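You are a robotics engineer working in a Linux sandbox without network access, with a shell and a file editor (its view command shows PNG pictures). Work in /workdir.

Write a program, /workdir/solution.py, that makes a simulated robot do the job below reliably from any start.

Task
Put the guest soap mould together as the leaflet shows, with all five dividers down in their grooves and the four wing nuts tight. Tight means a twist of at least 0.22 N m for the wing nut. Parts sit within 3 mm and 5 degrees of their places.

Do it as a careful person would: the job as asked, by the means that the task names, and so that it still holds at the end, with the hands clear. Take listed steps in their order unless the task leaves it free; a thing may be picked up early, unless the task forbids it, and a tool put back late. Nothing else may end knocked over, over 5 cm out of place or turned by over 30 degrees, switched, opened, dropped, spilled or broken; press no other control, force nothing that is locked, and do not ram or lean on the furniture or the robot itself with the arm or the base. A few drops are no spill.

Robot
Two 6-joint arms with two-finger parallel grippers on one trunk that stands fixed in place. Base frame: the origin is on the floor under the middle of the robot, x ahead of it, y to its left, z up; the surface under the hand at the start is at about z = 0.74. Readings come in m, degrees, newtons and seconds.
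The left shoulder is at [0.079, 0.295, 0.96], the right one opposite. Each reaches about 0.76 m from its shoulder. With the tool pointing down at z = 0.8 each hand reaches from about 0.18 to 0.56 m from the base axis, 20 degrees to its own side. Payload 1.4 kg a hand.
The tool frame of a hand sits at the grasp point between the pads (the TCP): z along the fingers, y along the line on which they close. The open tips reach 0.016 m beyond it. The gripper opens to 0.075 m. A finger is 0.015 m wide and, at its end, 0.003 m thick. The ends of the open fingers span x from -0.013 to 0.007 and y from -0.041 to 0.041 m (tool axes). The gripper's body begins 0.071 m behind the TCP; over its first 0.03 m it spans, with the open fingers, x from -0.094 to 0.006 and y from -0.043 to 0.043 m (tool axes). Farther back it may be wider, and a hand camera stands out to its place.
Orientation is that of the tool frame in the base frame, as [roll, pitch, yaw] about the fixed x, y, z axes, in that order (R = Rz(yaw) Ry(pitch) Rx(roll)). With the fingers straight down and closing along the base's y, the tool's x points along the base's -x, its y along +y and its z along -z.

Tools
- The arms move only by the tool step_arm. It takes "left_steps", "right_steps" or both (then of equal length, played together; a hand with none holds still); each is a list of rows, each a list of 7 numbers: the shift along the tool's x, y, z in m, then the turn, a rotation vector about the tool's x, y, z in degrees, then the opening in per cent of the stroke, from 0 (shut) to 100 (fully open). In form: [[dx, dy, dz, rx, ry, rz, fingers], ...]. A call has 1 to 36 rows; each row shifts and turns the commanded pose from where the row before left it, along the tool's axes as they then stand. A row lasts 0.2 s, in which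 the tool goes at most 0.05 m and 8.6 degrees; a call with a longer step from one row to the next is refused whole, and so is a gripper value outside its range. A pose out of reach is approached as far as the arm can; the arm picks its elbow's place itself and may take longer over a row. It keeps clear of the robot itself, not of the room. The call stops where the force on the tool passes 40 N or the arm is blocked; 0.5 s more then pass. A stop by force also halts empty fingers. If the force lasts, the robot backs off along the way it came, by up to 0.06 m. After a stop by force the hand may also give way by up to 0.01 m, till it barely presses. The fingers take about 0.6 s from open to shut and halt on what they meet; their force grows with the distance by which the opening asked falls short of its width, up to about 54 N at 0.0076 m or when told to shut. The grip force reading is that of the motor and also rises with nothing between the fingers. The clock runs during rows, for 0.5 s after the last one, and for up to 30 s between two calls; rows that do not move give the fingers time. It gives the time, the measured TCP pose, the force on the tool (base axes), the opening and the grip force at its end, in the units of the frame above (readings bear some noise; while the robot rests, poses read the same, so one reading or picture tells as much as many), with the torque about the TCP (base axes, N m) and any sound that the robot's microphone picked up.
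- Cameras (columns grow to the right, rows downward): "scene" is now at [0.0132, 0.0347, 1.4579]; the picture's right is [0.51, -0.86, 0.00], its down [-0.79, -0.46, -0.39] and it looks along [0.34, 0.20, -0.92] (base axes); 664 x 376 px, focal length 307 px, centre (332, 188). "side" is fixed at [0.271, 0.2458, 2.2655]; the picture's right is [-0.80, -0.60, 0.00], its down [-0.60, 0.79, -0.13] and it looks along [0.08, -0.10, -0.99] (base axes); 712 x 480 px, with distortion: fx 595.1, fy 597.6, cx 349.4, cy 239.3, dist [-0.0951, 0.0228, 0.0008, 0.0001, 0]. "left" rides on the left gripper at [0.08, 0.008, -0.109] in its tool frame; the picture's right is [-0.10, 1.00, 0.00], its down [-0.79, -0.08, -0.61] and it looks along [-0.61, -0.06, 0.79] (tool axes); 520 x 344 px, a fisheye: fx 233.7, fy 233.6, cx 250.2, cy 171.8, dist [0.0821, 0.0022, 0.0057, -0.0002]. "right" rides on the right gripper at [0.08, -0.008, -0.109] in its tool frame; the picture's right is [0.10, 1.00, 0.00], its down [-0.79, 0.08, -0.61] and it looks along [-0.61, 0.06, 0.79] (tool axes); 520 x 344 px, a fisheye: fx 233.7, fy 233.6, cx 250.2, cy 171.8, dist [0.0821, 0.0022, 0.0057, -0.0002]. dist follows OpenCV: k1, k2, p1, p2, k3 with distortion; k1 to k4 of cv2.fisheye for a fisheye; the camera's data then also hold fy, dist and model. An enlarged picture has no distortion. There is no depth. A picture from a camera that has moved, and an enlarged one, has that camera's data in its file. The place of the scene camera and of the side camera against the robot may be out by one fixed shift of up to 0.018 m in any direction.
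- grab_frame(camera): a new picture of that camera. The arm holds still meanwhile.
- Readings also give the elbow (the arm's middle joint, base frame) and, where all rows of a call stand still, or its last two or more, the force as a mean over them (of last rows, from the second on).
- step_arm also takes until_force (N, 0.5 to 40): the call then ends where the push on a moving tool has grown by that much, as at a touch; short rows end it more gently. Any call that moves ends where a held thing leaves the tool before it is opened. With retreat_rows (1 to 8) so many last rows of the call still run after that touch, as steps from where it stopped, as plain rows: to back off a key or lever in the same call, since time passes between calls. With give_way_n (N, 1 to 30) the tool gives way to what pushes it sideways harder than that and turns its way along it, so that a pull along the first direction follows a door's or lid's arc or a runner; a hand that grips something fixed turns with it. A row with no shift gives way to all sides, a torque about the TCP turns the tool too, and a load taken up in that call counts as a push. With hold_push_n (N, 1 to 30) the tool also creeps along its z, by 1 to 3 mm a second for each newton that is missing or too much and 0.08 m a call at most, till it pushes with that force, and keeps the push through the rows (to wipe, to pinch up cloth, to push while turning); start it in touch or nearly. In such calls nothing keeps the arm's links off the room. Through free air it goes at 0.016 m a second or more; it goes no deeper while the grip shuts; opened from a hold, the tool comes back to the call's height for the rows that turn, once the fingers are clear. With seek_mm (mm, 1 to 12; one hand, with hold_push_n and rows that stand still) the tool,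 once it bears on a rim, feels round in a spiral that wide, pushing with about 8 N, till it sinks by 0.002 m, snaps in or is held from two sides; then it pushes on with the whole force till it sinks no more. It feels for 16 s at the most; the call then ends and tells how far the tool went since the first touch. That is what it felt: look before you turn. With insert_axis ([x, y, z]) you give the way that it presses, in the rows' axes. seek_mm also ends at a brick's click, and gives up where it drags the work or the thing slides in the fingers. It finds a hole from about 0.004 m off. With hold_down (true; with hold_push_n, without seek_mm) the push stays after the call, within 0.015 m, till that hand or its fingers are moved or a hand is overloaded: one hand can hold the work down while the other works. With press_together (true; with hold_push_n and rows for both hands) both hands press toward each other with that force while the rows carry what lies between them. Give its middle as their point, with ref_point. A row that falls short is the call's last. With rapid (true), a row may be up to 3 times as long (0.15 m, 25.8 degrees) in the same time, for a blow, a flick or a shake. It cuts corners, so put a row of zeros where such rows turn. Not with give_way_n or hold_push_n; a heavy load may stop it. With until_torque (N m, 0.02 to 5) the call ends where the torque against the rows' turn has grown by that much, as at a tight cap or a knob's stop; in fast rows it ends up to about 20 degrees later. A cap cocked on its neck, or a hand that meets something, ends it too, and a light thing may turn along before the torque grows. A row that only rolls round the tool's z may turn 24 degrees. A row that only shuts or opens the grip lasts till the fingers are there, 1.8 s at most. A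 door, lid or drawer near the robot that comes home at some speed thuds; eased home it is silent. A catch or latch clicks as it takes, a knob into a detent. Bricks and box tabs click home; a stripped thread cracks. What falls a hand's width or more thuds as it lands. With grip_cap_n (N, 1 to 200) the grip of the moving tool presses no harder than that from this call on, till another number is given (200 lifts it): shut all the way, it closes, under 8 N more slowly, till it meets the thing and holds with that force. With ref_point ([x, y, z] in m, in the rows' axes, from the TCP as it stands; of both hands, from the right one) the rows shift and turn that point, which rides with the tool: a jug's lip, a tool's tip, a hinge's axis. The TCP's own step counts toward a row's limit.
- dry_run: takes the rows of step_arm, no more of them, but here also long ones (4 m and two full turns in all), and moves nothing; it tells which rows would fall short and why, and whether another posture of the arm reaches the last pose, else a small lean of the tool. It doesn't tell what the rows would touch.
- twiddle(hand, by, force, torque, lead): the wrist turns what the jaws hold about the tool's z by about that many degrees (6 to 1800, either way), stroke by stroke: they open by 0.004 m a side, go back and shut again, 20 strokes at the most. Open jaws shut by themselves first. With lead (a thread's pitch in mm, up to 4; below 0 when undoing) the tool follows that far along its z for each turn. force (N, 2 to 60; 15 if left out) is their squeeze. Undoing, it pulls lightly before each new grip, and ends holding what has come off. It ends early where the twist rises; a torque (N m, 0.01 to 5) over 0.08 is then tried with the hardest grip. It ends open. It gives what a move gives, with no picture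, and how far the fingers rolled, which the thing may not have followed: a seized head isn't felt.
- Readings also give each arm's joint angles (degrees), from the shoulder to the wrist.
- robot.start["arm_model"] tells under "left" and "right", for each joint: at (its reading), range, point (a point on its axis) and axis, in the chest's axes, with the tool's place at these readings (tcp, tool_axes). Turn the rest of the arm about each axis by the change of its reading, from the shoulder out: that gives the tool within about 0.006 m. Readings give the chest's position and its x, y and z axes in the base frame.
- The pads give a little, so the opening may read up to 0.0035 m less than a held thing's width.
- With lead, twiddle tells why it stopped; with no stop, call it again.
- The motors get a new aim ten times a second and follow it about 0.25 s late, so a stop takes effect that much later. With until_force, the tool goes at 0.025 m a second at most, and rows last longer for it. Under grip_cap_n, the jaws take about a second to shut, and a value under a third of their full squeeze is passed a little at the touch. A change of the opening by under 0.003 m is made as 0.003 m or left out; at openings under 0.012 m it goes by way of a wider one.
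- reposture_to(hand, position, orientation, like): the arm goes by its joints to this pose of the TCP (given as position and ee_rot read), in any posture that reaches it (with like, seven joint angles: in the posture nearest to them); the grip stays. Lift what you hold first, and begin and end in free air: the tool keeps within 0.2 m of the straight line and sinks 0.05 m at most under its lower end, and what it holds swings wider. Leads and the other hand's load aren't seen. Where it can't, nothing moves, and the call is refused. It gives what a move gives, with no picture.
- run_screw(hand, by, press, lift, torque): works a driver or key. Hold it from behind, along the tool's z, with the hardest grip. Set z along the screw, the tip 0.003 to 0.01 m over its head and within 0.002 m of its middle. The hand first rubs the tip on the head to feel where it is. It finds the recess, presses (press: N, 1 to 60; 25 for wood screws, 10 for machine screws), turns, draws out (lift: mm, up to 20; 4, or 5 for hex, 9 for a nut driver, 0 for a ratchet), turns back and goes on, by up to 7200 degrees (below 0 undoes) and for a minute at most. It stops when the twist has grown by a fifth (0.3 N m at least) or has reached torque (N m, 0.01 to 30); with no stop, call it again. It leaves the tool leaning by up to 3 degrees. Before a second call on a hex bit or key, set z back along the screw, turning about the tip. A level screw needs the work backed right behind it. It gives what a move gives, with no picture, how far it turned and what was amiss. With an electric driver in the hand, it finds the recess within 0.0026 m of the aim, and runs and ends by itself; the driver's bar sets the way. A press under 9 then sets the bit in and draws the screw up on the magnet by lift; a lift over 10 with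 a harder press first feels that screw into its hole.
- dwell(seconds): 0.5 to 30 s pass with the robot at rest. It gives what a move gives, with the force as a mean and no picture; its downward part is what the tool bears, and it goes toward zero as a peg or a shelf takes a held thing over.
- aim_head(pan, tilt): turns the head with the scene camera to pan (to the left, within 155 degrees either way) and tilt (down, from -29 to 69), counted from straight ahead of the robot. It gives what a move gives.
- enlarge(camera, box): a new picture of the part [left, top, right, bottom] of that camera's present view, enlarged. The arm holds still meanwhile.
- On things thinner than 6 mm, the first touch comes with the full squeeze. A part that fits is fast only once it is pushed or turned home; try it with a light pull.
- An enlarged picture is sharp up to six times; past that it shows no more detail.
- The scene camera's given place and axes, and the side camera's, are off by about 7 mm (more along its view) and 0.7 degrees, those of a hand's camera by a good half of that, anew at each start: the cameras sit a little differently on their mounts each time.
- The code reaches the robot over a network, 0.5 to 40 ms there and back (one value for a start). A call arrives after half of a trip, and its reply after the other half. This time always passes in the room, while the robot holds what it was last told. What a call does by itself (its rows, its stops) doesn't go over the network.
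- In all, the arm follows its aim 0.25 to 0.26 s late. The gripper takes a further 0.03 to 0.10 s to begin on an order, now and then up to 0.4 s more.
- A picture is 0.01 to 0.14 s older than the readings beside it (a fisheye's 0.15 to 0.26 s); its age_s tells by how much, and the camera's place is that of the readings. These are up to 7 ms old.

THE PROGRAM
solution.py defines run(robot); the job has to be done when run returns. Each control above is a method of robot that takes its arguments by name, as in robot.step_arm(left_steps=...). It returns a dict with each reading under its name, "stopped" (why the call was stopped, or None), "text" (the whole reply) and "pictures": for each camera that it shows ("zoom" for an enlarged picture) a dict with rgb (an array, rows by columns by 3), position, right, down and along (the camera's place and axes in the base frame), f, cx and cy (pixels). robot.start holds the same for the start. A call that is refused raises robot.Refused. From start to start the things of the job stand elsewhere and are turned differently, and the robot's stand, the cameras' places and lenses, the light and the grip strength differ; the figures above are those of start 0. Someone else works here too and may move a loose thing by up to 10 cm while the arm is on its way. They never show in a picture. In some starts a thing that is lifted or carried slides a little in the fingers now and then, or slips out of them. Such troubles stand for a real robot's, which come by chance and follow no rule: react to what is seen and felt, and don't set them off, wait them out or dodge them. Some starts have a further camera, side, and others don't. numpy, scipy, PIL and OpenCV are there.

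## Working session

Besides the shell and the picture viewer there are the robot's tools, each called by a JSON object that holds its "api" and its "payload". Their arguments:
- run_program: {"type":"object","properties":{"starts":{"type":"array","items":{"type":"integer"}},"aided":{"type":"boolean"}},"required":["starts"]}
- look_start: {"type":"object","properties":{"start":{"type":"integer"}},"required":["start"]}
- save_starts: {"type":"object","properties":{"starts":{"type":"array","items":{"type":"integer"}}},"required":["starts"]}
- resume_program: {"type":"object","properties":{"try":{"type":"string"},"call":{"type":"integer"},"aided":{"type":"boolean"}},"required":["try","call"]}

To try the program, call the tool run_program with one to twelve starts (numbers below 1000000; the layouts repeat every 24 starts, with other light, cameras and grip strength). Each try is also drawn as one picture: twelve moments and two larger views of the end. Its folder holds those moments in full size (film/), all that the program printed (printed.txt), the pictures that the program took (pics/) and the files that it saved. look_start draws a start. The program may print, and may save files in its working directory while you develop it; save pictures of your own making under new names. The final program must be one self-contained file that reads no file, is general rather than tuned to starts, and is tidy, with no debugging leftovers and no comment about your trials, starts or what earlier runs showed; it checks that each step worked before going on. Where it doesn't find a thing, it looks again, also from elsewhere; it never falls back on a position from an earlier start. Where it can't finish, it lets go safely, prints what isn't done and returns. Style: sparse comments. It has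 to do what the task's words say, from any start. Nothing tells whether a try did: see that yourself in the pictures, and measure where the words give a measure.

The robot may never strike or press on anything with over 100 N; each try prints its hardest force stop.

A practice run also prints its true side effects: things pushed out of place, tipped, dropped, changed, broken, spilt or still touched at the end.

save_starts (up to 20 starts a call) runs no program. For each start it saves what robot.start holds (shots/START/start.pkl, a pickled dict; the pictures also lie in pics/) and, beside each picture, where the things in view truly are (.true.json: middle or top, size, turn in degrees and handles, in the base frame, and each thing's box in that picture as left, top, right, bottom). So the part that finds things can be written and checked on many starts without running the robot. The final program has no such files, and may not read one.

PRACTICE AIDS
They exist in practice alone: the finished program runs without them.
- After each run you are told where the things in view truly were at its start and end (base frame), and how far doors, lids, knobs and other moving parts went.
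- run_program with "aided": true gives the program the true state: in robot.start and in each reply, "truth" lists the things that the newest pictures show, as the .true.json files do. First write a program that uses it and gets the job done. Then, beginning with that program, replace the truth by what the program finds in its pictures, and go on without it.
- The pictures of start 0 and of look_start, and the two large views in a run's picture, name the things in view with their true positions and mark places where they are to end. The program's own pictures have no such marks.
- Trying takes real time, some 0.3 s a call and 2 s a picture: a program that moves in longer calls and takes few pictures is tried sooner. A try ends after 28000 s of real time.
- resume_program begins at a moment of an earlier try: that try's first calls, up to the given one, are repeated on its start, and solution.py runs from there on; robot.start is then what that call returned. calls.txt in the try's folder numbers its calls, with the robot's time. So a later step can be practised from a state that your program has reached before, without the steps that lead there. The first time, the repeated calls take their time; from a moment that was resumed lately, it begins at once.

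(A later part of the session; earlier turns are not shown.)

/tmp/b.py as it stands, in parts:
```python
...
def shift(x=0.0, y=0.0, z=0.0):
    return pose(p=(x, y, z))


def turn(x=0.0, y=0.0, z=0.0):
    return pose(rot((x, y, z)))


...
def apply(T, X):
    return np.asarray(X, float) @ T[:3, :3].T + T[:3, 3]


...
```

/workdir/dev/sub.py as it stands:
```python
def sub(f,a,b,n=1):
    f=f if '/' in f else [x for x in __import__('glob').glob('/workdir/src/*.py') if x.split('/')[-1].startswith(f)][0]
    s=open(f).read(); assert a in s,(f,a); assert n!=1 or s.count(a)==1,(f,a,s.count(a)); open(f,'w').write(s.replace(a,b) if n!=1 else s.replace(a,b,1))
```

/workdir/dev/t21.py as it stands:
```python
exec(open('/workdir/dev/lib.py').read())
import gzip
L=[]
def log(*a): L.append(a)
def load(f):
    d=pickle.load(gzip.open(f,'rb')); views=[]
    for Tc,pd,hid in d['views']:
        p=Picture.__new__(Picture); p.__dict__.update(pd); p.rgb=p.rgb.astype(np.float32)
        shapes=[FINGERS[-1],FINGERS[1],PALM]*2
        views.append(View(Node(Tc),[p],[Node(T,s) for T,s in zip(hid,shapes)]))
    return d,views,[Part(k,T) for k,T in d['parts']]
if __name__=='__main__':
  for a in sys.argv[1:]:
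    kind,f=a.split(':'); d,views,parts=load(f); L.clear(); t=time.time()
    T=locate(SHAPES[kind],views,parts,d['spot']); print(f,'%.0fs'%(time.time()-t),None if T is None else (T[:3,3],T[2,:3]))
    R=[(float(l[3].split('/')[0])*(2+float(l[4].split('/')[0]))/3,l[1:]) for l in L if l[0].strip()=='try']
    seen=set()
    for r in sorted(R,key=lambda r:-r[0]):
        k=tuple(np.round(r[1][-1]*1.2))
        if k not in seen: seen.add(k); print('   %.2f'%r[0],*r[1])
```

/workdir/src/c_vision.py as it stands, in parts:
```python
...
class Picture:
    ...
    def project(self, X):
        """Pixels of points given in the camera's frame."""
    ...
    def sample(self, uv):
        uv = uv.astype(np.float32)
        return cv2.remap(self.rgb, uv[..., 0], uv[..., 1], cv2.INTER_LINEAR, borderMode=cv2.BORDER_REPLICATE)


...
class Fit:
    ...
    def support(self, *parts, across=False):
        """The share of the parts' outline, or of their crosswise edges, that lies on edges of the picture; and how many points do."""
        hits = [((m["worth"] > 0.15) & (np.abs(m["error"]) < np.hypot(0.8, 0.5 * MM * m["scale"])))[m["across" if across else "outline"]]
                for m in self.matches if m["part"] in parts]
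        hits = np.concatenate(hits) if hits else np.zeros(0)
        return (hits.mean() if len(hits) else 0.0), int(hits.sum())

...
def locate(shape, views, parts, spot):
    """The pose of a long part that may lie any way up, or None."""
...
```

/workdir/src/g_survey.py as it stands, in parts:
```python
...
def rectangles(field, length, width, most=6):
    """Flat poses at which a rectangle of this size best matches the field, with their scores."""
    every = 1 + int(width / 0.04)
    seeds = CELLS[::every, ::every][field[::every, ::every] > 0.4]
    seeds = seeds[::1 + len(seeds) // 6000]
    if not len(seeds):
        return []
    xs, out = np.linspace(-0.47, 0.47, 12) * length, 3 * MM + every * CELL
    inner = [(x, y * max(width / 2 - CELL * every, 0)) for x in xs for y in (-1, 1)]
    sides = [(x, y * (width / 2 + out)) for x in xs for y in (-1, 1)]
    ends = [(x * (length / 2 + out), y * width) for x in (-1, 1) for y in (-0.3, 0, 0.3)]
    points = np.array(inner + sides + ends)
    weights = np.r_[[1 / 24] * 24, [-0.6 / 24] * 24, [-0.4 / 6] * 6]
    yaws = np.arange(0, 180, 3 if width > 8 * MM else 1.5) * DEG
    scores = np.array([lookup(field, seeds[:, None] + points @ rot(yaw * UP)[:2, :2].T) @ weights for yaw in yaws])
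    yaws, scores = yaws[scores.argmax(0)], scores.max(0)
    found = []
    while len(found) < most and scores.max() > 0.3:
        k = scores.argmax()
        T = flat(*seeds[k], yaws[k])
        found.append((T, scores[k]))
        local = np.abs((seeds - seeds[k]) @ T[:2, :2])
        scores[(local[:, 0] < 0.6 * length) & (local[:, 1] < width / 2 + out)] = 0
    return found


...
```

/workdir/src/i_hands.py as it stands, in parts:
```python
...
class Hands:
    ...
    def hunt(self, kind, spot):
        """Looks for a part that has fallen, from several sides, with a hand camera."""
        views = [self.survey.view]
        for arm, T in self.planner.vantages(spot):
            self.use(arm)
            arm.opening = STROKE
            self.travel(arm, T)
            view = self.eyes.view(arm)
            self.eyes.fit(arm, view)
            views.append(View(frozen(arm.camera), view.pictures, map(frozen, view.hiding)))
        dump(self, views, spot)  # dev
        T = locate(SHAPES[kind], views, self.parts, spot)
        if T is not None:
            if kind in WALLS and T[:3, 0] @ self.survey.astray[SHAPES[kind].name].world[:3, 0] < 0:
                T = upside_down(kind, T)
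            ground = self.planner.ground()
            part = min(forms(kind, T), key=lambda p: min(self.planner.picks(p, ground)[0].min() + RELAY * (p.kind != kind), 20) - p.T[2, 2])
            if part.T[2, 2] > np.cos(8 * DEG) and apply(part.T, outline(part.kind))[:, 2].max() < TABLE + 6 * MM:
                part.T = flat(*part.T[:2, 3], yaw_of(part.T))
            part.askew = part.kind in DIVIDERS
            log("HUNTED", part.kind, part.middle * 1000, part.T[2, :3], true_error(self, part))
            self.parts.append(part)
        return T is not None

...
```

```bash
cd /workdir && cat src/b_shapes.py src/f_world.py
```

```text
# ---------------------------------------------------------------- shapes

GREEN, GREY, WOOD, BROWN, YELLOW, BLUE, OTHER, WHITE, BLACK, STEEL = range(10)
PLAIN, HOLE, ROD, RING = range(4)

PLATE = 19 * MM
WALL_H = 42 * MM
BAR_H = 15 * MM
HUB_H = 8.8 * MM
STUD_X, STUD_Y, STUD_TOP = 108.3 * MM, 72.2 * MM, 87 * MM
CELL_X, CELL_Y, END_X = 43.3 * MM, 21.65 * MM, 91.1 * MM
SLOT, WIDE_SLOT = (4.3 * MM, 3.85 * MM), (13.1 * MM, 4.9 * MM)
RACK_PITCH, RACK_FLOOR = 35 * MM, 6 * MM
STROKE = 75 * MM
TIP = 16 * MM


class Solid:
    """A convex body."""

    def __init__(self, corners):
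        self.corners = np.array(corners, float)
        self.planes = np.unique(ConvexHull(self.corners).equations.round(7), axis=0)

    def blocks(self, eye, X, inset):
        start = self.planes[:, :3] @ eye + self.planes[:, 3] + inset
        rate = (X - eye) @ self.planes[:, :3].T
        with np.errstate(divide="ignore", invalid="ignore"):
            t = -start / rate
        enter = np.where(rate < 0, t, 0.0).max(1)
        leave = np.where(rate >= 0, t, 1.0).min(1)
        return np.maximum(enter, 0) < np.minimum(leave, 1)

    def distance(self, X):
        return (X @ self.planes[:, :3].T + self.planes[:, 3]).max(-1)


def box(x0, x1, y0, y1, z0, z1):
    return Solid([(x, y, z) for x in (x0, x1) for y in (y0, y1) for z in (z0, z1)])


def post(x, y, z0, z1, radius):
    return Solid([(x + radius * np.cos(t), y + radius * np.sin(t), z) for t in np.arange(10) * np.pi / 5 for z in (z0, z1)])


class Shape:
    """Points along a part's edges, each with its direction and the normals of the two faces that meet there."""

    def __init__(self, name, colour, size, spacing=3.1 * MM):
        self.name, self.colour, self.size, self.spacing = name, colour, np.array(size) * MM, spacing
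        self.rows = np.zeros((0, 15))
        self.solids, self.rounding = [], 0.0

    def add(self, P, along, a, b, radius, kind=PLAIN, colour=None):
        n = len(P)
        tail = [radius, kind, self.colour if colour is None else colour]
        self.rows = np.vstack([self.rows, np.hstack([P] + [np.broadcast_to(v, (n, 3)) for v in (along, a, b, tail)])])

    def edge(self, p, q, a, b, radius, kind=PLAIN, colour=None):
        p, q = np.array(p, float), np.array(q, float)
        length = np.linalg.norm(q - p)
        trim = min(0.25 * length, 0.4 * self.spacing)
        s = np.linspace(trim, length - trim, max(int(length / self.spacing) + 2, 4 if length > 3 * MM else 1)) / length
        self.add(p + s[:, None] * (q - p), (q - p) / length, a, b, radius, kind, colour)

    def prism(self, outline, lo, hi, radius, frame=np.eye(3)):
        """An anticlockwise outline, drawn out along the third of the frame's axes."""
        pts = np.array(outline, float) @ frame[:2]
        w, self.rounding = frame[2], radius
        steps = unit(np.roll(pts, -1, 0) - pts)
        normals = np.cross(steps, np.cross(frame[0], frame[1]))
        for i, p in enumerate(pts):
            q = pts[(i + 1) % len(pts)]
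            self.edge(p + lo * w, q + lo * w, -w, normals[i], radius)
            if hi is not None:
                self.edge(p + hi * w, q + hi * w, w, normals[i], radius)
                if normals[i - 1] @ steps[i] < -0.5:
                    self.edge(p + lo * w, p + hi * w, normals[i - 1], normals[i], radius)

    def ring(self, x, y, z, radius, kind=HOLE, colour=None, n=20):
        t = np.arange(n) * 2 * np.pi / n
        out = np.c_[np.cos(t), np.sin(t), np.zeros(n)]
        self.add(radius * out + (x, y, z), np.cross(UP, out), UP, -out if kind == HOLE else out, 0.0, kind, colour)

    def rod(self, x, y, z0, z1, radius):
        for side in (1, -1):
            self.edge((x, y, z0), (x, y, z1), (side, 0, 0), (0, 0, 0), radius, ROD, STEEL)

    @cached_property
    def hull(self):
        return Solid(np.vstack([solid.corners for solid in self.solids]))

    def block(self):
        (l, w, h) = self.size
        return box(-l / 2, l / 2, -w / 2, w / 2, 0, h)


UPRIGHT = np.array([(1.0, 0, 0), (0, 0, 1), (0, 1, 0)])


def rectangle(l, w):
    return [(-l / 2, -w / 2), (l / 2, -w / 2), (l / 2, w / 2), (-l / 2, w / 2)]


def wall(name, size, grooves):
    """The grooves (middle, width, depth) are on the +y side."""
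    s = Shape(name, WOOD, size)
    s.grooves = np.array(grooves)
    right, y = s.size[:2] / 2
    left = -right
    outline = rectangle(*s.size[:2])[:3]
    s.solids.append(box(left, right, -y, y - max(g[2] for g in grooves), 0, WALL_H))
    for x, w, d in sorted(grooves, reverse=True):
        outline += [(x + w / 2, y), (x + w / 2, y - d), (x - w / 2, y - d), (x - w / 2, y)]
        s.solids.append(box(x + w / 2, right, -y, y, 0, WALL_H))
        right = x - w / 2
    s.solids.append(box(left, right, -y, y, 0, WALL_H))
    s.prism(outline + [(left, y)], 0, WALL_H, 0.5 * MM)
    return s


def long_wall():
    s = wall("long wall", (244, 18, 42), [(k * CELL_X, *SLOT) for k in (-1, 0, 1)] + [(k * END_X, *WIDE_SLOT) for k in (-1, 1)])
    for k in (-1, 1):
        s.ring(k * STUD_X, 0, WALL_H - 0.8 * MM, 3.7 * MM)
    return s


def divider(name, colour, length, cuts, from_top):
    s = Shape(name, colour, (length, 3.2, 50.4))
    (l, t, _), h = s.size / 2, s.size[2]
    w, c, z = 2.2 * MM, 1.8 * MM, 24.5 * MM
    outline = [(-l, 0), (l, 0), (l, h)]
    for x in sorted(cuts, reverse=True):
        outline += [(x + w + c, h), (x + w, h - c), (x + w, z), (x - w, z), (x - w, h - c), (x - w - c, h)]
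    outline.append((-l, h))
    if not from_top:
        outline = [(x, h - z) for x, z in outline[::-1]]
    s.prism(outline, -t, t, 0.3 * MM, UPRIGHT)
    s.solids.append(s.block())
    return s


def plank(name, size, colour=BROWN):
    s = Shape(name, colour, size)
    s.prism(rectangle(*s.size[:2]), 0, s.size[2], 0.7 * MM)
    s.solids.append(s.block())
    return s


def upright_in(lying):
    """Where a part's frame is within that of the same part lying flat."""
    return shift(0, lying.size[1] / 2, lying.size[2] / 2) @ turn(x=90 * DEG)


def laid_flat(shape):
    size = shape.size[[0, 2, 1]] / MM
    if shape.colour == WOOD:
        return plank(shape.name, size, WOOD)
    s = Shape(shape.name, shape.colour, size)
    T, rows = upright_in(s), shape.rows
    s.rows = np.hstack([apply(T, rows[:, :3])] + [rows[:, i:i + 3] @ T[:3, :3].T for i in (3, 6, 9)] + [rows[:, 12:]])
    s.solids.append(s.block())
    return s


def clamp_bar():
    s = plank("clamp bar", (172.2, 30, 15))
    for k in (-1, 1):
        s.ring(k * STUD_Y, 0, BAR_H - 0.8 * MM, 3.85 * MM)
    return s


def mould_base():
    s = Shape("base", GREY, (248, 176, 19))
    s.prism(rectangle(*s.size[:2]), 3 * MM, PLATE, 2 * MM)
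    s.solids.append(s.block())
    for x in (-STUD_X, STUD_X):
        for y in (-STUD_Y, STUD_Y):
            s.rod(x, y, PLATE + 2 * MM, STUD_TOP - 2 * MM, 3 * MM)
            s.ring(x, y, STUD_TOP, 2 * MM, RING, STEEL, 12)
            s.solids.append(post(x, y, PLATE, STUD_TOP, 3 * MM))
    return s


def wing_nut():
    s = Shape("wing nut", STEEL, (34, 15, 18), 1.3 * MM)
    s.ring(0, 0, HUB_H - 0.3 * MM, 7.0 * MM, RING, n=36)
    s.ring(0, 0, HUB_H - 0.4 * MM, 3.3 * MM, n=24)
    s.prism([(7.4 * MM * np.cos(t), 7.4 * MM * np.sin(t)) for t in np.arange(30) * np.pi / 15], 0, None, 0.3 * MM)
    s.rod(0, 0, 0.5 * MM, HUB_H - 0.5 * MM, 7.2 * MM)
    s.solids.append(post(0, 0, 0, HUB_H - 0.4 * MM, 7.3 * MM))
    wing = np.array([(6.5, 2.6), (10.9, 3.2), (16.7, 9.2), (17, 15), (13.6, 18), (9.3, 17.1), (5.8, 8.4)]) * MM
    for outline in (wing, wing[::-1] * (-1, 1)):
        s.prism(outline, -1.7 * MM, 1.7 * MM, 0.4 * MM, UPRIGHT)
        s.solids.append(Solid([(x, y, z) for x, z in outline for y in (-1.7 * MM, 1.7 * MM)]))
    return s


def finger(side):
    """In the tool's frame with the jaws shut; sections are (z, x from, x to, thickness)."""
    s = Shape("finger", BLACK, (0, 0, 0), 1.0 * MM)
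    sections = np.array(FINGER) * MM
    rings = [[(x, side * y, z) for x in (x0, x1) for y in (0, t)] for z, x0, x1, t in sections]
    s.solids = [Solid(a + b) for a, b in zip(rings, rings[1:])]
    (slant, _, inner, outer), (slant2, _, _, outer2) = rings[:2]
    X, Y = np.array([1.0, 0, 0]), np.array([0.0, side, 0])
    s.edge(outer, outer2, X, Y, 0.3 * MM)
    s.edge(inner, outer, X, UP, 0.3 * MM)
    s.edge(inner, slant, -Y, UP, 0.3 * MM)
    s.edge(slant, slant2, -Y, unit(UP - X), 0.3 * MM)
    return s


FINGER = [(16, -3, 5, 3), (-4, -23, 6, 6.5), (-26, -46, 6.5, 15), (-52, -75, 7, 24), (-75, -90, 7, 24)]
SHAPES = dict(base=mould_base(), long=long_wall(), bar=clamp_bar(), nut=wing_nut(), rack=plank("rack", (70, 168.5, 19)),
              on_edge=plank("clamp bar", (172.2, 15, 30)),
              short=wall("short wall", (135, 12, 42), [(k * CELL_Y, *SLOT) for k in (-1, 1)]),
              yellow=divider("long divider", YELLOW, 177, (-CELL_X, 0, CELL_X), True),
              blue=divider("short divider", BLUE, 132.9, (-CELL_Y, CELL_Y), False))
WALLS, DIVIDERS, IN_GROOVES = ("long", "short"), ("yellow", "blue"), ("short", "yellow", "blue")
LYING = {kind + "_flat": kind for kind in WALLS + DIVIDERS}
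SHAPES.update({lying: laid_flat(SHAPES[kind]) for lying, kind in LYING.items()})
FINGERS = {side: finger(side) for side in (-1, 1)}
PALM = Shape("palm", BLACK, (0, 0, 0))
PALM.solids.append(box(-0.094, 0.006, -0.045, 0.045, -0.2, -0.064))
MOULD = Shape("mould", WOOD, (248, 176, 72))
MOULD.solids += [MOULD.block()] + [box(k * 0.093, k * 0.124, -0.088, 0.088, 0, 0.088) for k in (-1, 1)]


# ---------------------------------------------------------------- looking

STANDING = sigmas(1.0, 1.0, 0.1, 0.1, 0.1, 0.5)
RACKED = sigmas(1.5, 1.0, 0.2, 1.0, 0.2, 0.7)
FITTED = sigmas(0.5, 0.5, 0.2, 0.4, 0.1, 0.3)
GRIPPED = sigmas(1.0, 0.3, 1.0, 0.4, 0.7, 0.5)
DISTURBED = sigmas(4, 4, 0.1, 0.1, 0.1, 3)
FALLEN = sigmas(5, 5, 5, 10, 4, 4)


def level(node, sigma):
    """The covariance, in the node's own axes, of sigmas given in the table's axes."""
    A = np.kron(np.eye(2), node.world[:3, :3].T)
    return A @ np.diag(sigma ** 2) @ A.T


class Part(Node):
    def __init__(self, kind, T, parent=None):
        super().__init__(T, SHAPES[kind], parent)
        self.kind, self.slot, self.relays = kind, None, 0
        self.done = self.lost = self.askew = False
        self.nominal = None if parent is None else T

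    @property
    def propped(self):
        """Whether the part is loose but does not stand flat on the table."""
        return self.parent is None and (abs(self.T[2, 3] - TABLE) > 1.5 * MM or self.T[2, 2] < np.cos(2 * DEG))

    def belief(self):
        """How far the part may have strayed since it was last seen, and from where."""
        if self.parent is None:
            return 0.25 * FALLEN if self.propped else level(self, STANDING)
        if not isinstance(self.parent, Part):
            return GRIPPED
        return RACKED if self.slot is None else FITTED, blend(self.nominal, self.T, 0.75)

    @property
    def middle(self):
        return apply(self.world, UP * self.shape.size[2] / 2)


class Eyes:
    def __init__(self, robot, arms):
        self.robot, self.arms = robot, arms
        self.hues, self.parts, self.earlier = {}, [], None

    def of(self, kind):
        return [part for part in self.parts if part.kind == kind]

    def picture(self, camera, box=None):
        if box is None:
            picture = Picture(self.robot.grab_frame(camera=camera)["pictures"][camera], self.hues.get(camera))
            self.hues.setdefault(camera, picture.hue)
            return picture
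        return Picture(self.robot.enlarge(camera=camera, box=[int(v) for v in box])["pictures"]["zoom"], self.hues.get(camera))

    def view(self, arm, details=(), half=50):
        """The hand camera's picture, with enlarged ones round the given points."""
        if not arm.still:
            arm.wait()
        pictures = [self.picture(arm.hand)]
        for X in details:
            uv = np.clip(pictures[0].project(apply(inv(arm.camera.world), X)), half, pictures[0].size - half)
            pictures.append(self.picture(arm.hand, np.r_[uv - half, uv + half]))
        return View(arm.camera, pictures, [body for a in self.arms for body in a.bodies])

    def in_sight(self, view):
        near = []
        for part in self.parts:
            X = apply(inv(view.camera.world) @ part.world, part.shape.rows[::7, :3])
            limit = 0.2 if part.kind == "nut" else 0.36
            if np.sum(view.pictures[0].inside(view.pictures[0].project(X)) & (np.linalg.norm(X, axis=1) < limit)) > 3:
                near.append(part)
        return near

    def shows(self, view, part):
        return len(visible_edges(part, view, self.parts)["X"]) > 60

    def calibrate_mount(self, arm):
        """Finds where the camera sits, from the open fingertips."""
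        view = self.view(arm, [apply(f.world, UP * 0.008) for f in arm.fingers], 45)
        view.hiding = []
        given, best = arm.camera.T, (0, arm.camera.T)
        for depth in (0, -0.008, 0.008):
            arm.camera.T = given @ shift(z=depth)
            fit = Fit([view], arm.fingers, {arm.camera: (sigmas(4, 4, 8, 0.05, 0.05, 0.3), given)}, reaches=(5, 3, 2, 1, 0.5))
            best = max(best, (min(fit.support(f)[0] for f in arm.fingers), arm.camera.T), key=lambda b: b[0])
        arm.camera.T = best[1]
        return best[0] > 0.55

    def fit(self, arm, view, unsure=None, reaches=(4, 2, 1, 0.5)):
        """Fits the hand and the parts in sight to a view, and learns from it where the arm truly is."""
        parts = self.in_sight(view)
        expected = arm.tool.T.copy()
        loose = {arm.tool: (arm.calibration.doubt(arm.q, arm.slack), expected)}
        for part in parts + [p.parent for p in parts if isinstance(p.parent, Part)]:
            loose[part] = (unsure or {}).get(part, part.belief())
        self.earlier = {node: node.T for node in loose}, arm.calibration.state.copy(), arm.calibration.cov.copy()
        if np.sqrt(np.trace(loose[arm.tool][0][3:, 3:])) > 2 * DEG:
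            swing_onto(view, parts, arm.tool)
            Fit([view], parts, {arm.tool: loose[arm.tool]}, self.parts, (12, 8, 5, 3))
        fit = Fit([view], parts, loose, self.parts, reaches)
        arm.calibration.learn(arm.q, arm.slack, untwist(inv(expected) @ arm.tool.T), fit.doubt(arm.tool))
        return fit

    def confirm(self, arm, fit, part):
        """Takes the last fit back unless it shows the part, or what it carries, where it was expected."""
        support, count = fit.support(part, *[p for p in self.parts if p.parent is part])
        log("  confirm", part.kind, "%.2f/%d" % (support, count), "across %.2f/%d" % fit.support(part, across=True))
        if support < 0.45 or count < 15:
            poses, arm.calibration.state, arm.calibration.cov = self.earlier
            for node, T in poses.items():
                node.T = T
            part.lost = True
            raise Lost(f"the {part.shape.name} is not where it was")
```

```bash
cd /workdir && grep -n "^def \|^class " src/c_vision.py src/h_plan.py; sed -n '/^def groove_side/,$p' src/c_vision.py
```

```text
src/c_vision.py:12:def hue_table():
src/c_vision.py:27:def log_colour(rgb):
src/c_vision.py:32:class Picture:
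src/c_vision.py:97:class Node:
src/c_vision.py:115:def frozen(node):
src/c_vision.py:119:class View:
src/c_vision.py:126:def hidden(part, eye, X, inset):
src/c_vision.py:135:def visible_edges(part, view, others):
src/c_vision.py:172:def find_edges(picture, T, edges, reach):
src/c_vision.py:215:class Fit:
src/c_vision.py:285:def swing_onto(view, parts, node, span=7 * DEG):
src/c_vision.py:309:def grid(x=0.0, y=0.0, z=0.0, step=0.5 * MM):
src/c_vision.py:314:def search(view, part, others, turns, shifts, step=0.5 * MM, pictures=(-1,), lengthwise=1.0, reluctance=0.0, stiff=1.0):
src/c_vision.py:343:def carve(shape, views, parts, spot, step=4 * MM):
src/c_vision.py:359:def locate(shape, views, parts, spot):
src/c_vision.py:381:def turns_about(point, axis, degrees):
src/c_vision.py:385:def groove_side(view, wall, others):
src/h_plan.py:5:def lattice(solid, spacing=9 * MM):
src/h_plan.py:15:def hand_skin(opening):
src/h_plan.py:24:def spread(T, points):
src/h_plan.py:28:class Ground:
src/h_plan.py:47:def grips(thickness, opening, alongs, heights, leans, yaws=(0, 180)):
src/h_plan.py:52:def both_ways(*offsets):
src/h_plan.py:56:def tipped(tip):
src/h_plan.py:60:class Grasps:
src/h_plan.py:108:def approaches(kind):
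src/h_plan.py:116:def upside_down(kind, T):
src/h_plan.py:120:def forms(kind, T):
src/h_plan.py:129:def stations(side):
src/h_plan.py:136:def clashes(kind):
src/h_plan.py:145:def flats(x, y, yaw):
src/h_plan.py:153:def outline(kind):
src/h_plan.py:158:class Move:
src/h_plan.py:166:class Planner:
src/h_plan.py:457:def dragged(T, stud, pull, gyration=0.14, steps=5):
def groove_side(view, wall, others):
    """How much more the wall's top is notched on its grooved side than on the other, from -1 to 1."""
    picture, (x, w, d) = view.pictures[0], wall.shape.grooves.T
    contrast = []
    for side in (1, -1):
        spots = np.array([np.c_[x + k * (w / 2 + 3 * MM), side * (wall.shape.size[1] / 2 - 0.55 * d), np.full(len(x), WALL_H)] for k in (-1, 0, 1)])
        X = apply(wall.world, spots)
        uv = picture.project(apply(inv(view.camera.world), X))
        seen = picture.inside(uv, 2).all(0)
        for other in list(others) + view.hiding:
            if other is not wall:
                seen &= ~hidden(other, view.camera.world[:3, 3], X.reshape(-1, 3), -MM).reshape(3, -1).any(0)
        rgb = np.log(picture.sample(uv) + 10)
        contrast.append(np.where(seen, np.linalg.norm(rgb[::2] - rgb[1], axis=2).min(0), np.nan))
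    both = np.isfinite(contrast).all(0)
    a, b = np.array(contrast)[:, both].sum(1)
    return (a - b) / (a + b + 0.15)
```

```bash
cd /workdir && sed -n '310,384p' src/c_vision.py; sed -n '105,157p' src/h_plan.py; sed -n '/def righting/,/^    def [a-z_]*(.*:$/p' src/h_plan.py | head -70
```

```text
    axes = [np.arange(-round(v / step), round(v / step) + 1) * step for v in (x, y, z)]
    return np.stack(np.meshgrid(*axes, indexing="ij"), -1).reshape(-1, 3)


def search(view, part, others, turns, shifts, step=0.5 * MM, pictures=(-1,), lengthwise=1.0, reluctance=0.0, stiff=1.0):
    """Moves the part, and what it carries, by the turn and shift in its own frame at which its edges best follow the pictures'."""
    pictures, start = [view.pictures[i] for i in pictures], part.T
    frame = inv(view.camera.world) @ part.world
    fields = [cv2.GaussianBlur(p.grain, (0, 0), max(0.5, 0.4 * step * p.focal[0] / np.linalg.norm(frame[:3, 3]))) for p in pictures]
    group = [(part, np.eye(4))] + [(p, p.T) for p in others if p.parent is part]
    best, least = (-1.0, start), [10] * len(pictures)
    for k, R in enumerate([np.eye(4)] + turns):
        part.T = start @ R
        edges = [(frame @ R @ T, visible_edges(p, view, others)) for p, T in group]
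        X = np.vstack([apply(T, e["X"]) for T, e in edges])
        along = np.vstack([e["along"] @ T[:3, :3].T for T, e in edges])
        weights = np.concatenate([np.where(np.abs(e["along"][:, 0]) > 0.99, lengthwise, 1.0) for _, e in edges])
        X, along, weights = (v[::1 + len(weights) // 400] for v in (X, along, weights))
        totals = np.maximum([p.inside(p.project(X)) @ weights for p in pictures], least)
        if k == 0:
            least = np.maximum(0.8 * totals, 10)
        elif len(X) > 10:
            score = -reluctance * np.sqrt(np.linalg.norm(shifts * stiff, axis=1) / 0.01 + np.linalg.norm(rotvec(R[:3, :3])) / (6 * DEG))
            for picture, field, total in zip(pictures, fields, totals):
                t = unit(picture.project(X + 1e-4 * along) - picture.project(X))
                uv = picture.project(X + (shifts @ frame[:3, :3].T)[:, None]).astype(np.float32)
                found = cv2.remap(field, uv[..., 0], uv[..., 1], cv2.INTER_LINEAR)
                score += (found[..., 0] * (t[:, 1] ** 2 - t[:, 0] ** 2) - found[..., 1] * 2 * t[:, 0] * t[:, 1]) @ weights / total / len(pictures)
            best = max(best, (score.max(), start @ pose(p=shifts[score.argmax()]) @ R), key=lambda b: b[0])
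    part.T = best[1]
    return best[0]


def carve(shape, views, parts, spot, step=4 * MM):
    """The largest body near a spot that has the shape's colour in at least two views, and another colour in none."""
    colour, n = shape.colour, int((shape.size[0] / 2 + 0.067) / step)
    X = np.moveaxis(np.mgrid[-n:n + 1, -n:n + 1, :32], 0, -1) * step + (*spot[:2], TABLE + step / 2)
    votes = np.zeros(X.shape[:3])
    for view in views:
        picture, eye, left = view.pictures[0], view.camera.world[:3, 3], votes >= 0
        uv = picture.project(apply(inv(view.camera.world), X[left]))
        u, v = np.clip(uv + 0.5, 0, picture.size - 1).astype(int).T
        seen = picture.inside(uv, 2) & ~np.any([hidden(p, eye, X[left], -MM) for p in parts + view.hiding], 0)
        known = np.any([hidden(p, eye, eye + 3 * (X[left] - eye), -MM) for p in parts if p.shape.colour == colour], 0)
        votes[left] += seen * np.where(picture.classify(picture.rgb[v, u], strict=True)[:, colour] > 0.25, ~known, -np.inf).clip(-9)
    bodies, count = label(votes >= 2)
    return X[bodies == 1 + np.bincount(bodies.ravel())[1:].argmax()] if count else np.zeros((0, 3))


def locate(shape, views, parts, spot):
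    """The pose of a long part that may lie any way up, or None."""
    X = carve(shape, views, parts, spot)
    if len(X) and np.linalg.norm((X.mean(0) - spot)[:2]) > 0.03:
        X = carve(shape, views, parts, X.mean(0))
    log("   carved", len(X))
    if len(X) < 150:
        return None
    axis = np.linalg.eigh(np.cov(X.T))[1][:, -1]
    side = unit(np.cross(UP, axis))
    frame = pose(np.c_[axis, side, np.cross(axis, side)], X.mean(0))
    best = (0.0, None)
    for along, roll in product((0, -0.018, 0.018), range(0, 180 if shape.colour == BROWN else 360, 30)):
        node = Node(frame @ shift(along) @ turn(x=roll * DEG) @ shift(z=-shape.size[2] / 2), shape)
        for _ in range(2):
            fit = Fit(views, [node], {node: sigmas(8, 8, 8, 20, 8, 8)}, parts, (6, 4, 2, 1))
        score = fit.support(node)[0] * (2 + fit.support(node, across=True)[0]) / 3
        log("    try", along, roll, "%.2f/%d" % fit.support(node), "%.2f/%d" % fit.support(node, across=True), node.T[:3, 3] * 1000, node.T[2, :3])
        best = max(best, (score, node.T), key=lambda b: b[0])
    return best[1] if best[0] > 0.45 else None


def turns_about(point, axis, degrees):
    return [pose(p=point) @ pose(rot(np.multiply(axis, a * DEG))) @ pose(p=np.negative(point)) for a in degrees]


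RELAY = 3.0


def approaches(kind):
    """For each way round that a part may sit in its slot, the poses that the arm must manage with it."""
    above = shift(z=ENTRY[kind] + 0.012)
    if kind == "nut":
        return np.array([[above @ turn(z=a * DEG)] + [turn(z=(a - b) * DEG) for b in range(0, 181, 45)] for a in range(0, 180, 12)])
    return np.array([[turn(z=a), above @ turn(z=a)] for a in ((0,) if kind in WALLS else (0, np.pi))])


def upside_down(kind, T):
    return T @ shift(z=SHAPES[kind].size[2]) @ turn(y=np.pi)


def forms(kind, T):
    """The ways of reading a part that has fallen into this pose, by the face that is taken to be on top."""
    if kind == "bar":
        sides = dict(bar=T, on_edge=T @ upright_in(SHAPES["bar"]))
        return [Part(form, pose_) for form, T in sides.items() for pose_ in (T, upside_down(form, T))]
    lying = [Part(kind + "_flat", T @ turn(z=a) @ inv(upright_in(SHAPES[kind + "_flat"]))) for a in (0, np.pi)]
    return lying + [Part(kind, T)] + [Part(kind, upside_down(kind, T))] * (kind in WALLS)


def stations(side):
    """Poses in which the hand on this side can offer a flat part with its top edge toward the other hand."""
    places = product((0.34, 0.40, 0.46), (-0.08, 0, 0.08), (-30, -15, 0, 15, 30), (38, 48, 58))
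    return np.array([flat(x, y, (yaw + 90 - 90 * side) * DEG, TABLE + 0.15) @ turn(x=-roll * DEG) for x, y, yaw, roll in places])


@lru_cache(None)
def clashes(kind):
    """For each grasp on a flat part and each on the same part upright, a cost for how near the two hands come."""
    edges, faces = GRASPS[kind], GRASPS[LYING[kind]]
    skin, other = cKDTree(hand_skin(faces.opening(0) + 0.01)), hand_skin(edges.opening(0))[::3]
    between = np.linalg.inv(upright_in(SHAPES[kind]) @ faces.poses) @ edges.poses[:, None]
    gap = np.array([skin.query(spread(T, other), distance_upper_bound=0.03)[0].min(-1) for T in between])
    return np.where(gap < 0.018, np.inf, 100 * np.maximum(0.03 - gap, 0))


def flats(x, y, yaw):
    T = np.tile(np.eye(4), np.shape(x) + (1, 1))
    T[..., 0, 0] = T[..., 1, 1] = np.cos(yaw)
    T[..., 1, 0], T[..., 0, 1] = np.sin(yaw), -np.sin(yaw)
    T[..., 0, 3], T[..., 1, 3], T[..., 2, 3] = x, y, TABLE
    return T


def outline(kind):
    corners = np.c_[rectangle(*SHAPES[kind].size[:2]), [0.001] * 4]
    return np.vstack([np.linspace(p, q, 1 + int(np.linalg.norm(q - p) / 0.012), False) for p, q in zip(corners, np.roll(corners, -1, 0))])


    def righting(self, part, slots):
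        """Plans how a wall or divider that lies flat is taken by its edges, and handed to the other hand to hold upright."""
        kind, ground, upright = LYING[part.kind], self.ground(part), upright_in(part.shape)
        (picks, tips), names = self.picks(part, ground), list(slots)
        fittings = self.fittings(kind, np.array([slots[name] for name in names]), ground)
        if kind in WALLS:
            fittings[:] = GRASPS[kind].costs
        onward, best = [], Move(np.inf, part, None, 0, None, None)
        for a, poses in enumerate(map(stations, (1, -1))):
            giving = self.stances(part.kind, poses[:, None])[a] + GRASPS[part.kind].costs
            taking = self.stances(kind, poses[:, None] @ upright @ [np.eye(4), shift(z=0.07)])[1 - a] + fittings[1 - a].min((0, 1))
            costs = giving[:, :, None] + taking[:, None] + clashes(part.kind)
            onward.append(costs.min((0, 2)))
            costs += picks[a][:, None]
            if costs.min() < best.cost:
                i, g, h = np.unravel_index(costs.argmin(), costs.shape)
                j, way = np.unravel_index(fittings[1 - a, ..., h].argmin(), fittings.shape[1:3])
                best = Move(costs.min(), part, self.arms[a], g, tips[a, g], poses[i])
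                best.onward = Move(0, part, self.arms[1 - a], h, np.zeros(3), slots[names[j]] @ approaches(kind)[way, 0], names[j])
        if best.cost > picks.min() + np.min(onward) + RELAY:
            best = min(best, self.relay(part, np.array(onward)), key=lambda move: move.cost)
        return best

    def retightening(self, nut):
```

```bash
cd /workdir && cat > /tmp/e4.py <<'E'
exec(open('/workdir/dev/sub.py').read())
sub('c_v','''        score = fit.support(node)[0] * (2 + fit.support(node, across=True)[0]) / 3
''','''        support, count = fit.support(node)
        score = support * (2 + fit.support(node, across=True)[0]) / 3
''')
sub('c_v','''        best = max(best, (score, node.T), key=lambda b: b[0])
    return best[1] if best[0] > 0.45 else None
''','''        found += [(score, count * (score - 0.3), node.T)] * bool(score > 0.45)
    close = [f for f in found if f[0] > 0.85 * max(f[0] for f in found)]
    return max(close, key=lambda f: f[1])[2] if close else None
''')
sub('c_v','''    best = (0.0, None)
    for along, roll''','''    found = []
    for along, roll''')
E
python3 /tmp/e4.py; ls runs/043_start104/hunt* runs/043_start96/hunt*; (python3 dev/t21.py long:runs/043_start96/hunt71.pkl long:runs/043_start96/hunt142.pkl > /tmp/o1 2>&1 &) ; python3 dev/t21.py short:runs/043_start104/hunt90.pkl short:runs/043_start104/hunt163.pkl | cut -c1-150; sleep 15; cut -c1-150 /tmp/o1 | grep -A2 runs
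```

```text
runs/043_start104/hunt154.pkl
runs/043_start104/hunt163.pkl
runs/043_start104/hunt71.pkl
runs/043_start104/hunt80.pkl
runs/043_start104/hunt90.pkl
runs/043_start96/hunt142.pkl
runs/043_start96/hunt71.pkl
runs/043_start104/hunt90.pkl 21s (array([0.44, 0.4 , 0.75]), array([-0.01, -1.  ,  0.  ]))
   0.76 0 240 0.81/464 0.81/182 [442.46 396.92 746.47] [-0.01 -1.   -0.  ]
   0.65 0.018 120 0.72/518 0.70/319 [474.44 369.71 746.52] [-0.01  1.   -0.  ]
   0.37 0 0 0.48/285 0.31/82 [445.23 393.31 733.12] [ 0.05 -0.77  0.63]
   0.24 0.018 210 0.35/191 0.10/21 [437.48 374.23 781.37] [-0.01 -0.62 -0.78]
   0.24 0.018 30 0.34/209 0.11/36 [457.08 357.03 748.44] [-0.01  0.62  0.78]
   0.23 -0.018 0 0.33/187 0.09/21 [460.01 408.4  740.93] [-0.01 -0.18  0.98]
   0.22 0.018 180 0.32/203 0.05/19 [442.76 376.4  781.86] [-0.01  0.18 -0.98]
   0.21 0 180 0.29/210 0.22/113 [465.34 379.54 769.93] [ 0.1   0.52 -0.85]
runs/043_start104/hunt163.pkl 24s (array([0.53, 0.37, 0.75]), array([-0.  , -1.  , -0.02]))
   0.66 0.018 330 0.76/416 0.59/129 [534.2  369.03 746.7 ] [-0.   -1.   -0.02]
   0.59 0 120 0.69/485 0.55/241 [543.47 328.02 745.83] [-0.    1.    0.02]
   0.26 -0.018 30 0.37/239 0.14/51 [546.79 334.16 749.03] [0.   0.55 0.84]
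   0.26 -0.018 210 0.38/204 0.06/12 [545.41 358.1  783.24] [ 0.   -0.57 -0.82]
   0.24 0 180 0.34/190 0.11/23 [537.09 351.78 779.21] [-0.   -0.39 -0.92]
   0.22 0 0 0.31/190 0.11/35 [540.87 335.96 740.39] [-0.    0.39  0.92]
   0.17 -0.018 150 0.25/174 0.08/36 [545.37 334.67 768.24] [-0.03  0.81 -0.59]
```

```bash
cd /workdir && cut -c1-150 /tmp/o1 | grep -A2 runs; cat > /tmp/v.py <<'E'
import sys; sys.argv=['x']
exec(open('/workdir/dev/t21.py').read().split("if __name__")[0])
ims=[]
for f,c in (('runs/043_start104/hunt90.pkl',(0.458,0.383,0.75)),('runs/043_start104/hunt163.pkl',(0.539,0.348,0.75))):
    d,views,parts=load(f); row=[]
    for v in views[1:4]:
        p=v.pictures[0]; uv=p.project(apply(inv(v.camera.world),np.array(c))).astype(int)
        im=np.pad(np.clip(p.rgb,0,255).astype(np.uint8),((100,100),(100,100),(0,0)))[uv[1]+10:uv[1]+190,uv[0]+10:uv[0]+190]
        row.append(cv2.resize(im,(400,400),interpolation=cv2.INTER_CUBIC))
    while len(row)<3: row.append(row[0]*0)
    ims.append(np.hstack(row))
cv2.imwrite('/tmp/v.png',np.vstack(ims)[...,::-1])
E
python3 /tmp/v.py
```

```text
(no output)
```

View /tmp/v.png

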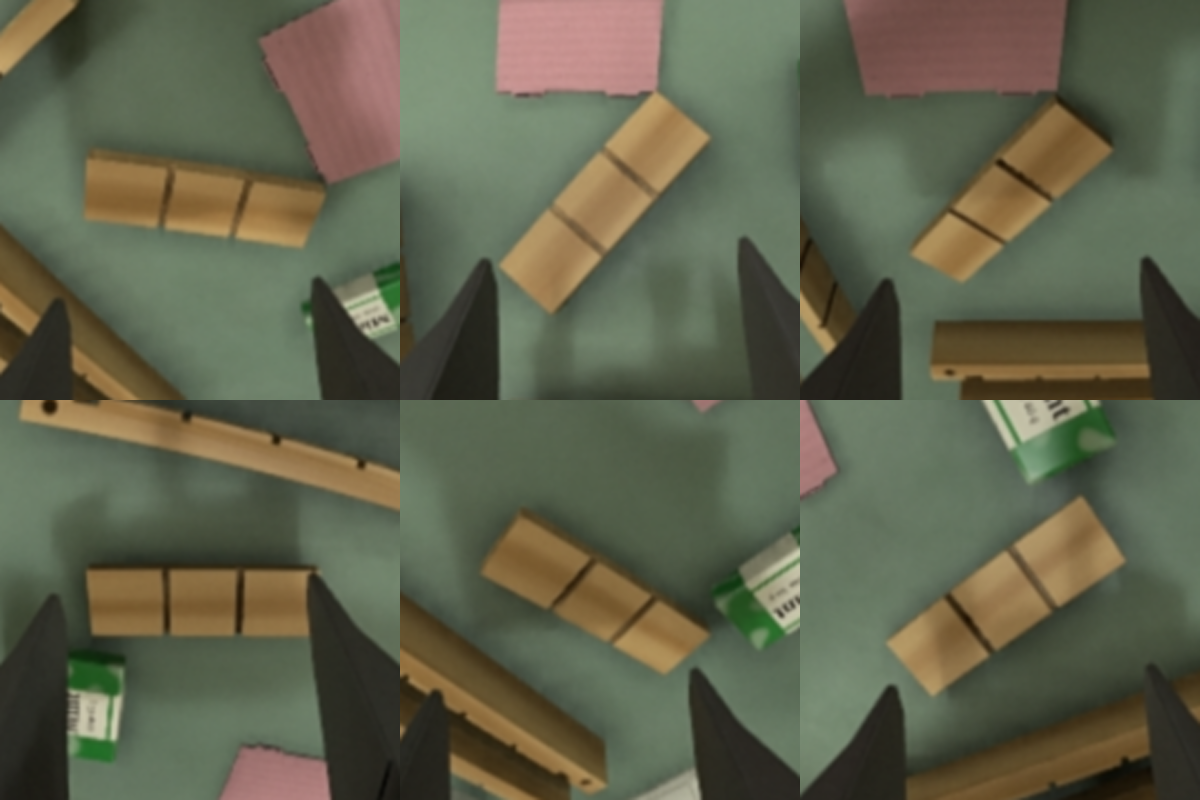

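```bash
cd /workdir && cat > /tmp/e5.py <<'E'
exec(open('/workdir/dev/sub.py').read())
sub('c_v','''        support, count = fit.support(node)
        score = support * (2 + fit.support(node, across=True)[0]) / 3
''','''        score = fit.support(node)[0] * (2 + fit.support(node, across=True)[0]) / 3
''')
sub('c_v','''        found += [(score, count * (score - 0.3), node.T)] * bool(score > 0.45)
    close = [f for f in found if f[0] > 0.85 * max(f[0] for f in found)]
    return max(close, key=lambda f: f[1])[2] if close else None
''','''        best = max(best, (score, node.T), key=lambda b: b[0])
    return best[1] if best[0] > 0.45 else None


def grooves_on_top(views, shape, T):
    """Whether dark lines cross the upper face of a wall that lies on its side."""
    xs = shape.grooves[shape.grooves[:, 1] < 5 * MM, 0, None] + np.arange(-7, 8) * MM
    X = np.stack(np.broadcast_arrays(xs[..., None], np.sign(T[2, 1]) * shape.size[1] / 2, np.linspace(0.2, 0.8, 5) * WALL_H), -1)
    darker = []
    for view in views:
        picture = view.pictures[0]
        light = np.median(np.log(picture.sample(picture.project(apply(inv(view.camera.world) @ T, X))).sum(-1) + 30), -1)
        darker += list(light[:, [0, -1]].min(1) - light.min(1))
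    log("   grooves", np.round(darker, 2))
    return np.median(darker) > 0.12
''')
sub('c_v','''    found = []
    for along, roll''','''    best = (0.0, None)
    for along, roll''')
sub('i_h','''            if kind in WALLS and T[:3, 0] @ self''','''            if kind in WALLS and abs(T[2, 1]) > 0.7 and grooves_on_top(views, SHAPES[kind], T) != (T[2, 1] > 0):
                T = T @ turn(z=np.pi)
            if kind in WALLS and T[:3, 0] @ self''')
E
python3 /tmp/e5.py; grep -n "def sample" -A6 src/c_vision.py; cat > /tmp/v2.py <<'E'
import sys; A=sys.argv[1:]; sys.argv=['x']
exec(open('/workdir/dev/t21.py').read().split("if __name__")[0])
for a in A:
    kind,f=a.split(':'); d,views,parts=load(f); T=locate(SHAPES[kind],views,parts,d['spot'])
    print(f,grooves_on_top(views,SHAPES[kind],T),L[-1]); print('  off', grooves_on_top(views,SHAPES[kind],T@shift(0.02)),L[-1])
E
(python3 /tmp/v2.py long:runs/043_start96/hunt71.pkl long:runs/043_start96/hunt142.pkl > /tmp/o1 2>&1 &); python3 /tmp/v2.py short:runs/043_start104/hunt90.pkl short:runs/043_start104/hunt163.pkl; sleep 25; cat /tmp/o1
```

```text
90:    def sample(self, uv):
91-        uv = uv.astype(np.float32)
92-        return cv2.remap(self.rgb, uv[..., 0], uv[..., 1], cv2.INTER_LINEAR, borderMode=cv2.BORDER_REPLICATE)
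93-
94-
95-# ---------------------------------------------------------------- model fitting
96-
Traceback (most recent call last):
  File "/tmp/v2.py", line 5, in <module>
    print(f,grooves_on_top(views,SHAPES[kind],T),L[-1]); print('  off', grooves_on_top(views,SHAPES[kind],T@shift(0.02)),L[-1])
            ~~~~~~~~~~~~~~^^^^^^^^^^^^^^^^^^^^^^
  File "/workdir/src/c_vision.py", line 388, in grooves_on_top
    light = np.median(np.log(picture.sample(picture.project(apply(inv(view.camera.world) @ T, X))).sum(-1) + 30), -1)
                             ~~~~~~~~~~~~~~^^^^^^^^^^^^^^^^^^^^^^^^^^^^^^^^^^^^^^^^^^^^^^^^^^^^^^^
  File "/workdir/src/c_vision.py", line 92, in sample
    return cv2.remap(self.rgb, uv[..., 0], uv[..., 1], cv2.INTER_LINEAR, borderMode=cv2.BORDER_REPLICATE)
           ~~~~~~~~~^^^^^^^^^^^^^^^^^^^^^^^^^^^^^^^^^^^^^^^^^^^^^^^^^^^^^^^^^^^^^^^^^^^^^^^^^^^^^^^^^^^^^
cv2.error: OpenCV(4.12.0) /io/opencv/modules/imgproc/src/imgwarp.cpp:1821: error: (-215:Assertion failed) ((map1.type() == CV_32FC2 || map1.type() == CV_16SC2) && map2.empty()) || (map1.type() == CV_32FC1 && map2.type() == CV_32FC1) in function 'remap'
Traceback (most recent call last):
  File "/tmp/v2.py", line 5, in <module>
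    print(f,grooves_on_top(views,SHAPES[kind],T),L[-1]); print('  off', grooves_on_top(views,SHAPES[kind],T@shift(0.02)),L[-1])
            ~~~~~~~~~~~~~~^^^^^^^^^^^^^^^^^^^^^^
  File "/workdir/src/c_vision.py", line 388, in grooves_on_top
    light = np.median(np.log(picture.sample(picture.project(apply(inv(view.camera.world) @ T, X))).sum(-1) + 30), -1)
                             ~~~~~~~~~~~~~~^^^^^^^^^^^^^^^^^^^^^^^^^^^^^^^^^^^^^^^^^^^^^^^^^^^^^^^
  File "/workdir/src/c_vision.py", line 92, in sample
    return cv2.remap(self.rgb, uv[..., 0], uv[..., 1], cv2.INTER_LINEAR, borderMode=cv2.BORDER_REPLICATE)
           ~~~~~~~~~^^^^^^^^^^^^^^^^^^^^^^^^^^^^^^^^^^^^^^^^^^^^^^^^^^^^^^^^^^^^^^^^^^^^^^^^^^^^^^^^^^^^^
cv2.error: OpenCV(4.12.0) /io/opencv/modules/imgproc/src/imgwarp.cpp:1821: error: (-215:Assertion failed) ((map1.type() == CV_32FC2 || map1.type() == CV_16SC2) && map2.empty()) || (map1.type() == CV_32FC1 && map2.type() == CV_32FC1) in function 'remap'
```

```bash
cd /workdir && cat > /tmp/e6.py <<'E'
exec(open('/workdir/dev/sub.py').read())
sub('c_v','''        picture = view.pictures[0]
        light = np.median(np.log(picture.sample(picture.project(apply(inv(view.camera.world) @ T, X))).sum(-1) + 30), -1)
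        darker += list(light[:, [0, -1]].min(1) - light.min(1))
''','''        for uv in view.pictures[0].project(apply(inv(view.camera.world) @ T, X)):
            light = np.median(np.log(view.pictures[0].sample(uv).sum(-1) + 30), -1)
            darker.append(min(light[0], light[-1]) - light.min())
''')
E
python3 /tmp/e6.py; (python3 /tmp/v2.py long:runs/043_start96/hunt71.pkl long:runs/043_start96/hunt142.pkl > /tmp/o1 2>&1 &); python3 /tmp/v2.py short:runs/043_start104/hunt90.pkl short:runs/043_start104/hunt163.pkl; sleep 25; cat /tmp/o1
```

```text
runs/043_start104/hunt90.pkl True ('   grooves', array([0.5 , 0.61, 0.48, 0.43, 0.39, 0.33, 0.85, 0.67], dtype=float32))
  off False ('   grooves', array([0.  , 0.  , 0.  , 0.  , 0.  , 0.  , 0.  , 0.01], dtype=float32))
runs/043_start104/hunt163.pkl True ('   grooves', array([0.42, 0.61, 0.74, 0.95, 0.5 , 0.69, 0.42, 0.8 ], dtype=float32))
  off False ('   grooves', array([0.  , 0.  , 0.  , 0.01, 0.01, 0.01, 0.  , 0.  ], dtype=float32))
runs/043_start96/hunt71.pkl True ('   grooves', array([0.45, 0.39, 0.37, 0.34, 0.37, 0.42, 0.44, 0.53, 0.6 , 0.4 , 0.37, 0.59], dtype=float32))
  off False ('   grooves', array([0.01, 0.  , 0.  , 0.  , 0.01, 0.01, 0.  , 0.02, 0.  , 0.02, 0.  , 0.  ], dtype=float32))
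runs/043_start96/hunt142.pkl True ('   grooves', array([0.46, 0.42, 0.38, 0.48, 0.35, 0.47, 0.59, 0.52, 0.55, 0.52, 0.49, 0.6 ], dtype=float32))
  off False ('   grooves', array([0.01, 0.01, 0.  , 0.03, 0.  , 0.  , 0.  , 0.  , 0.  , 0.  , 0.  , 0.  ], dtype=float32))
```

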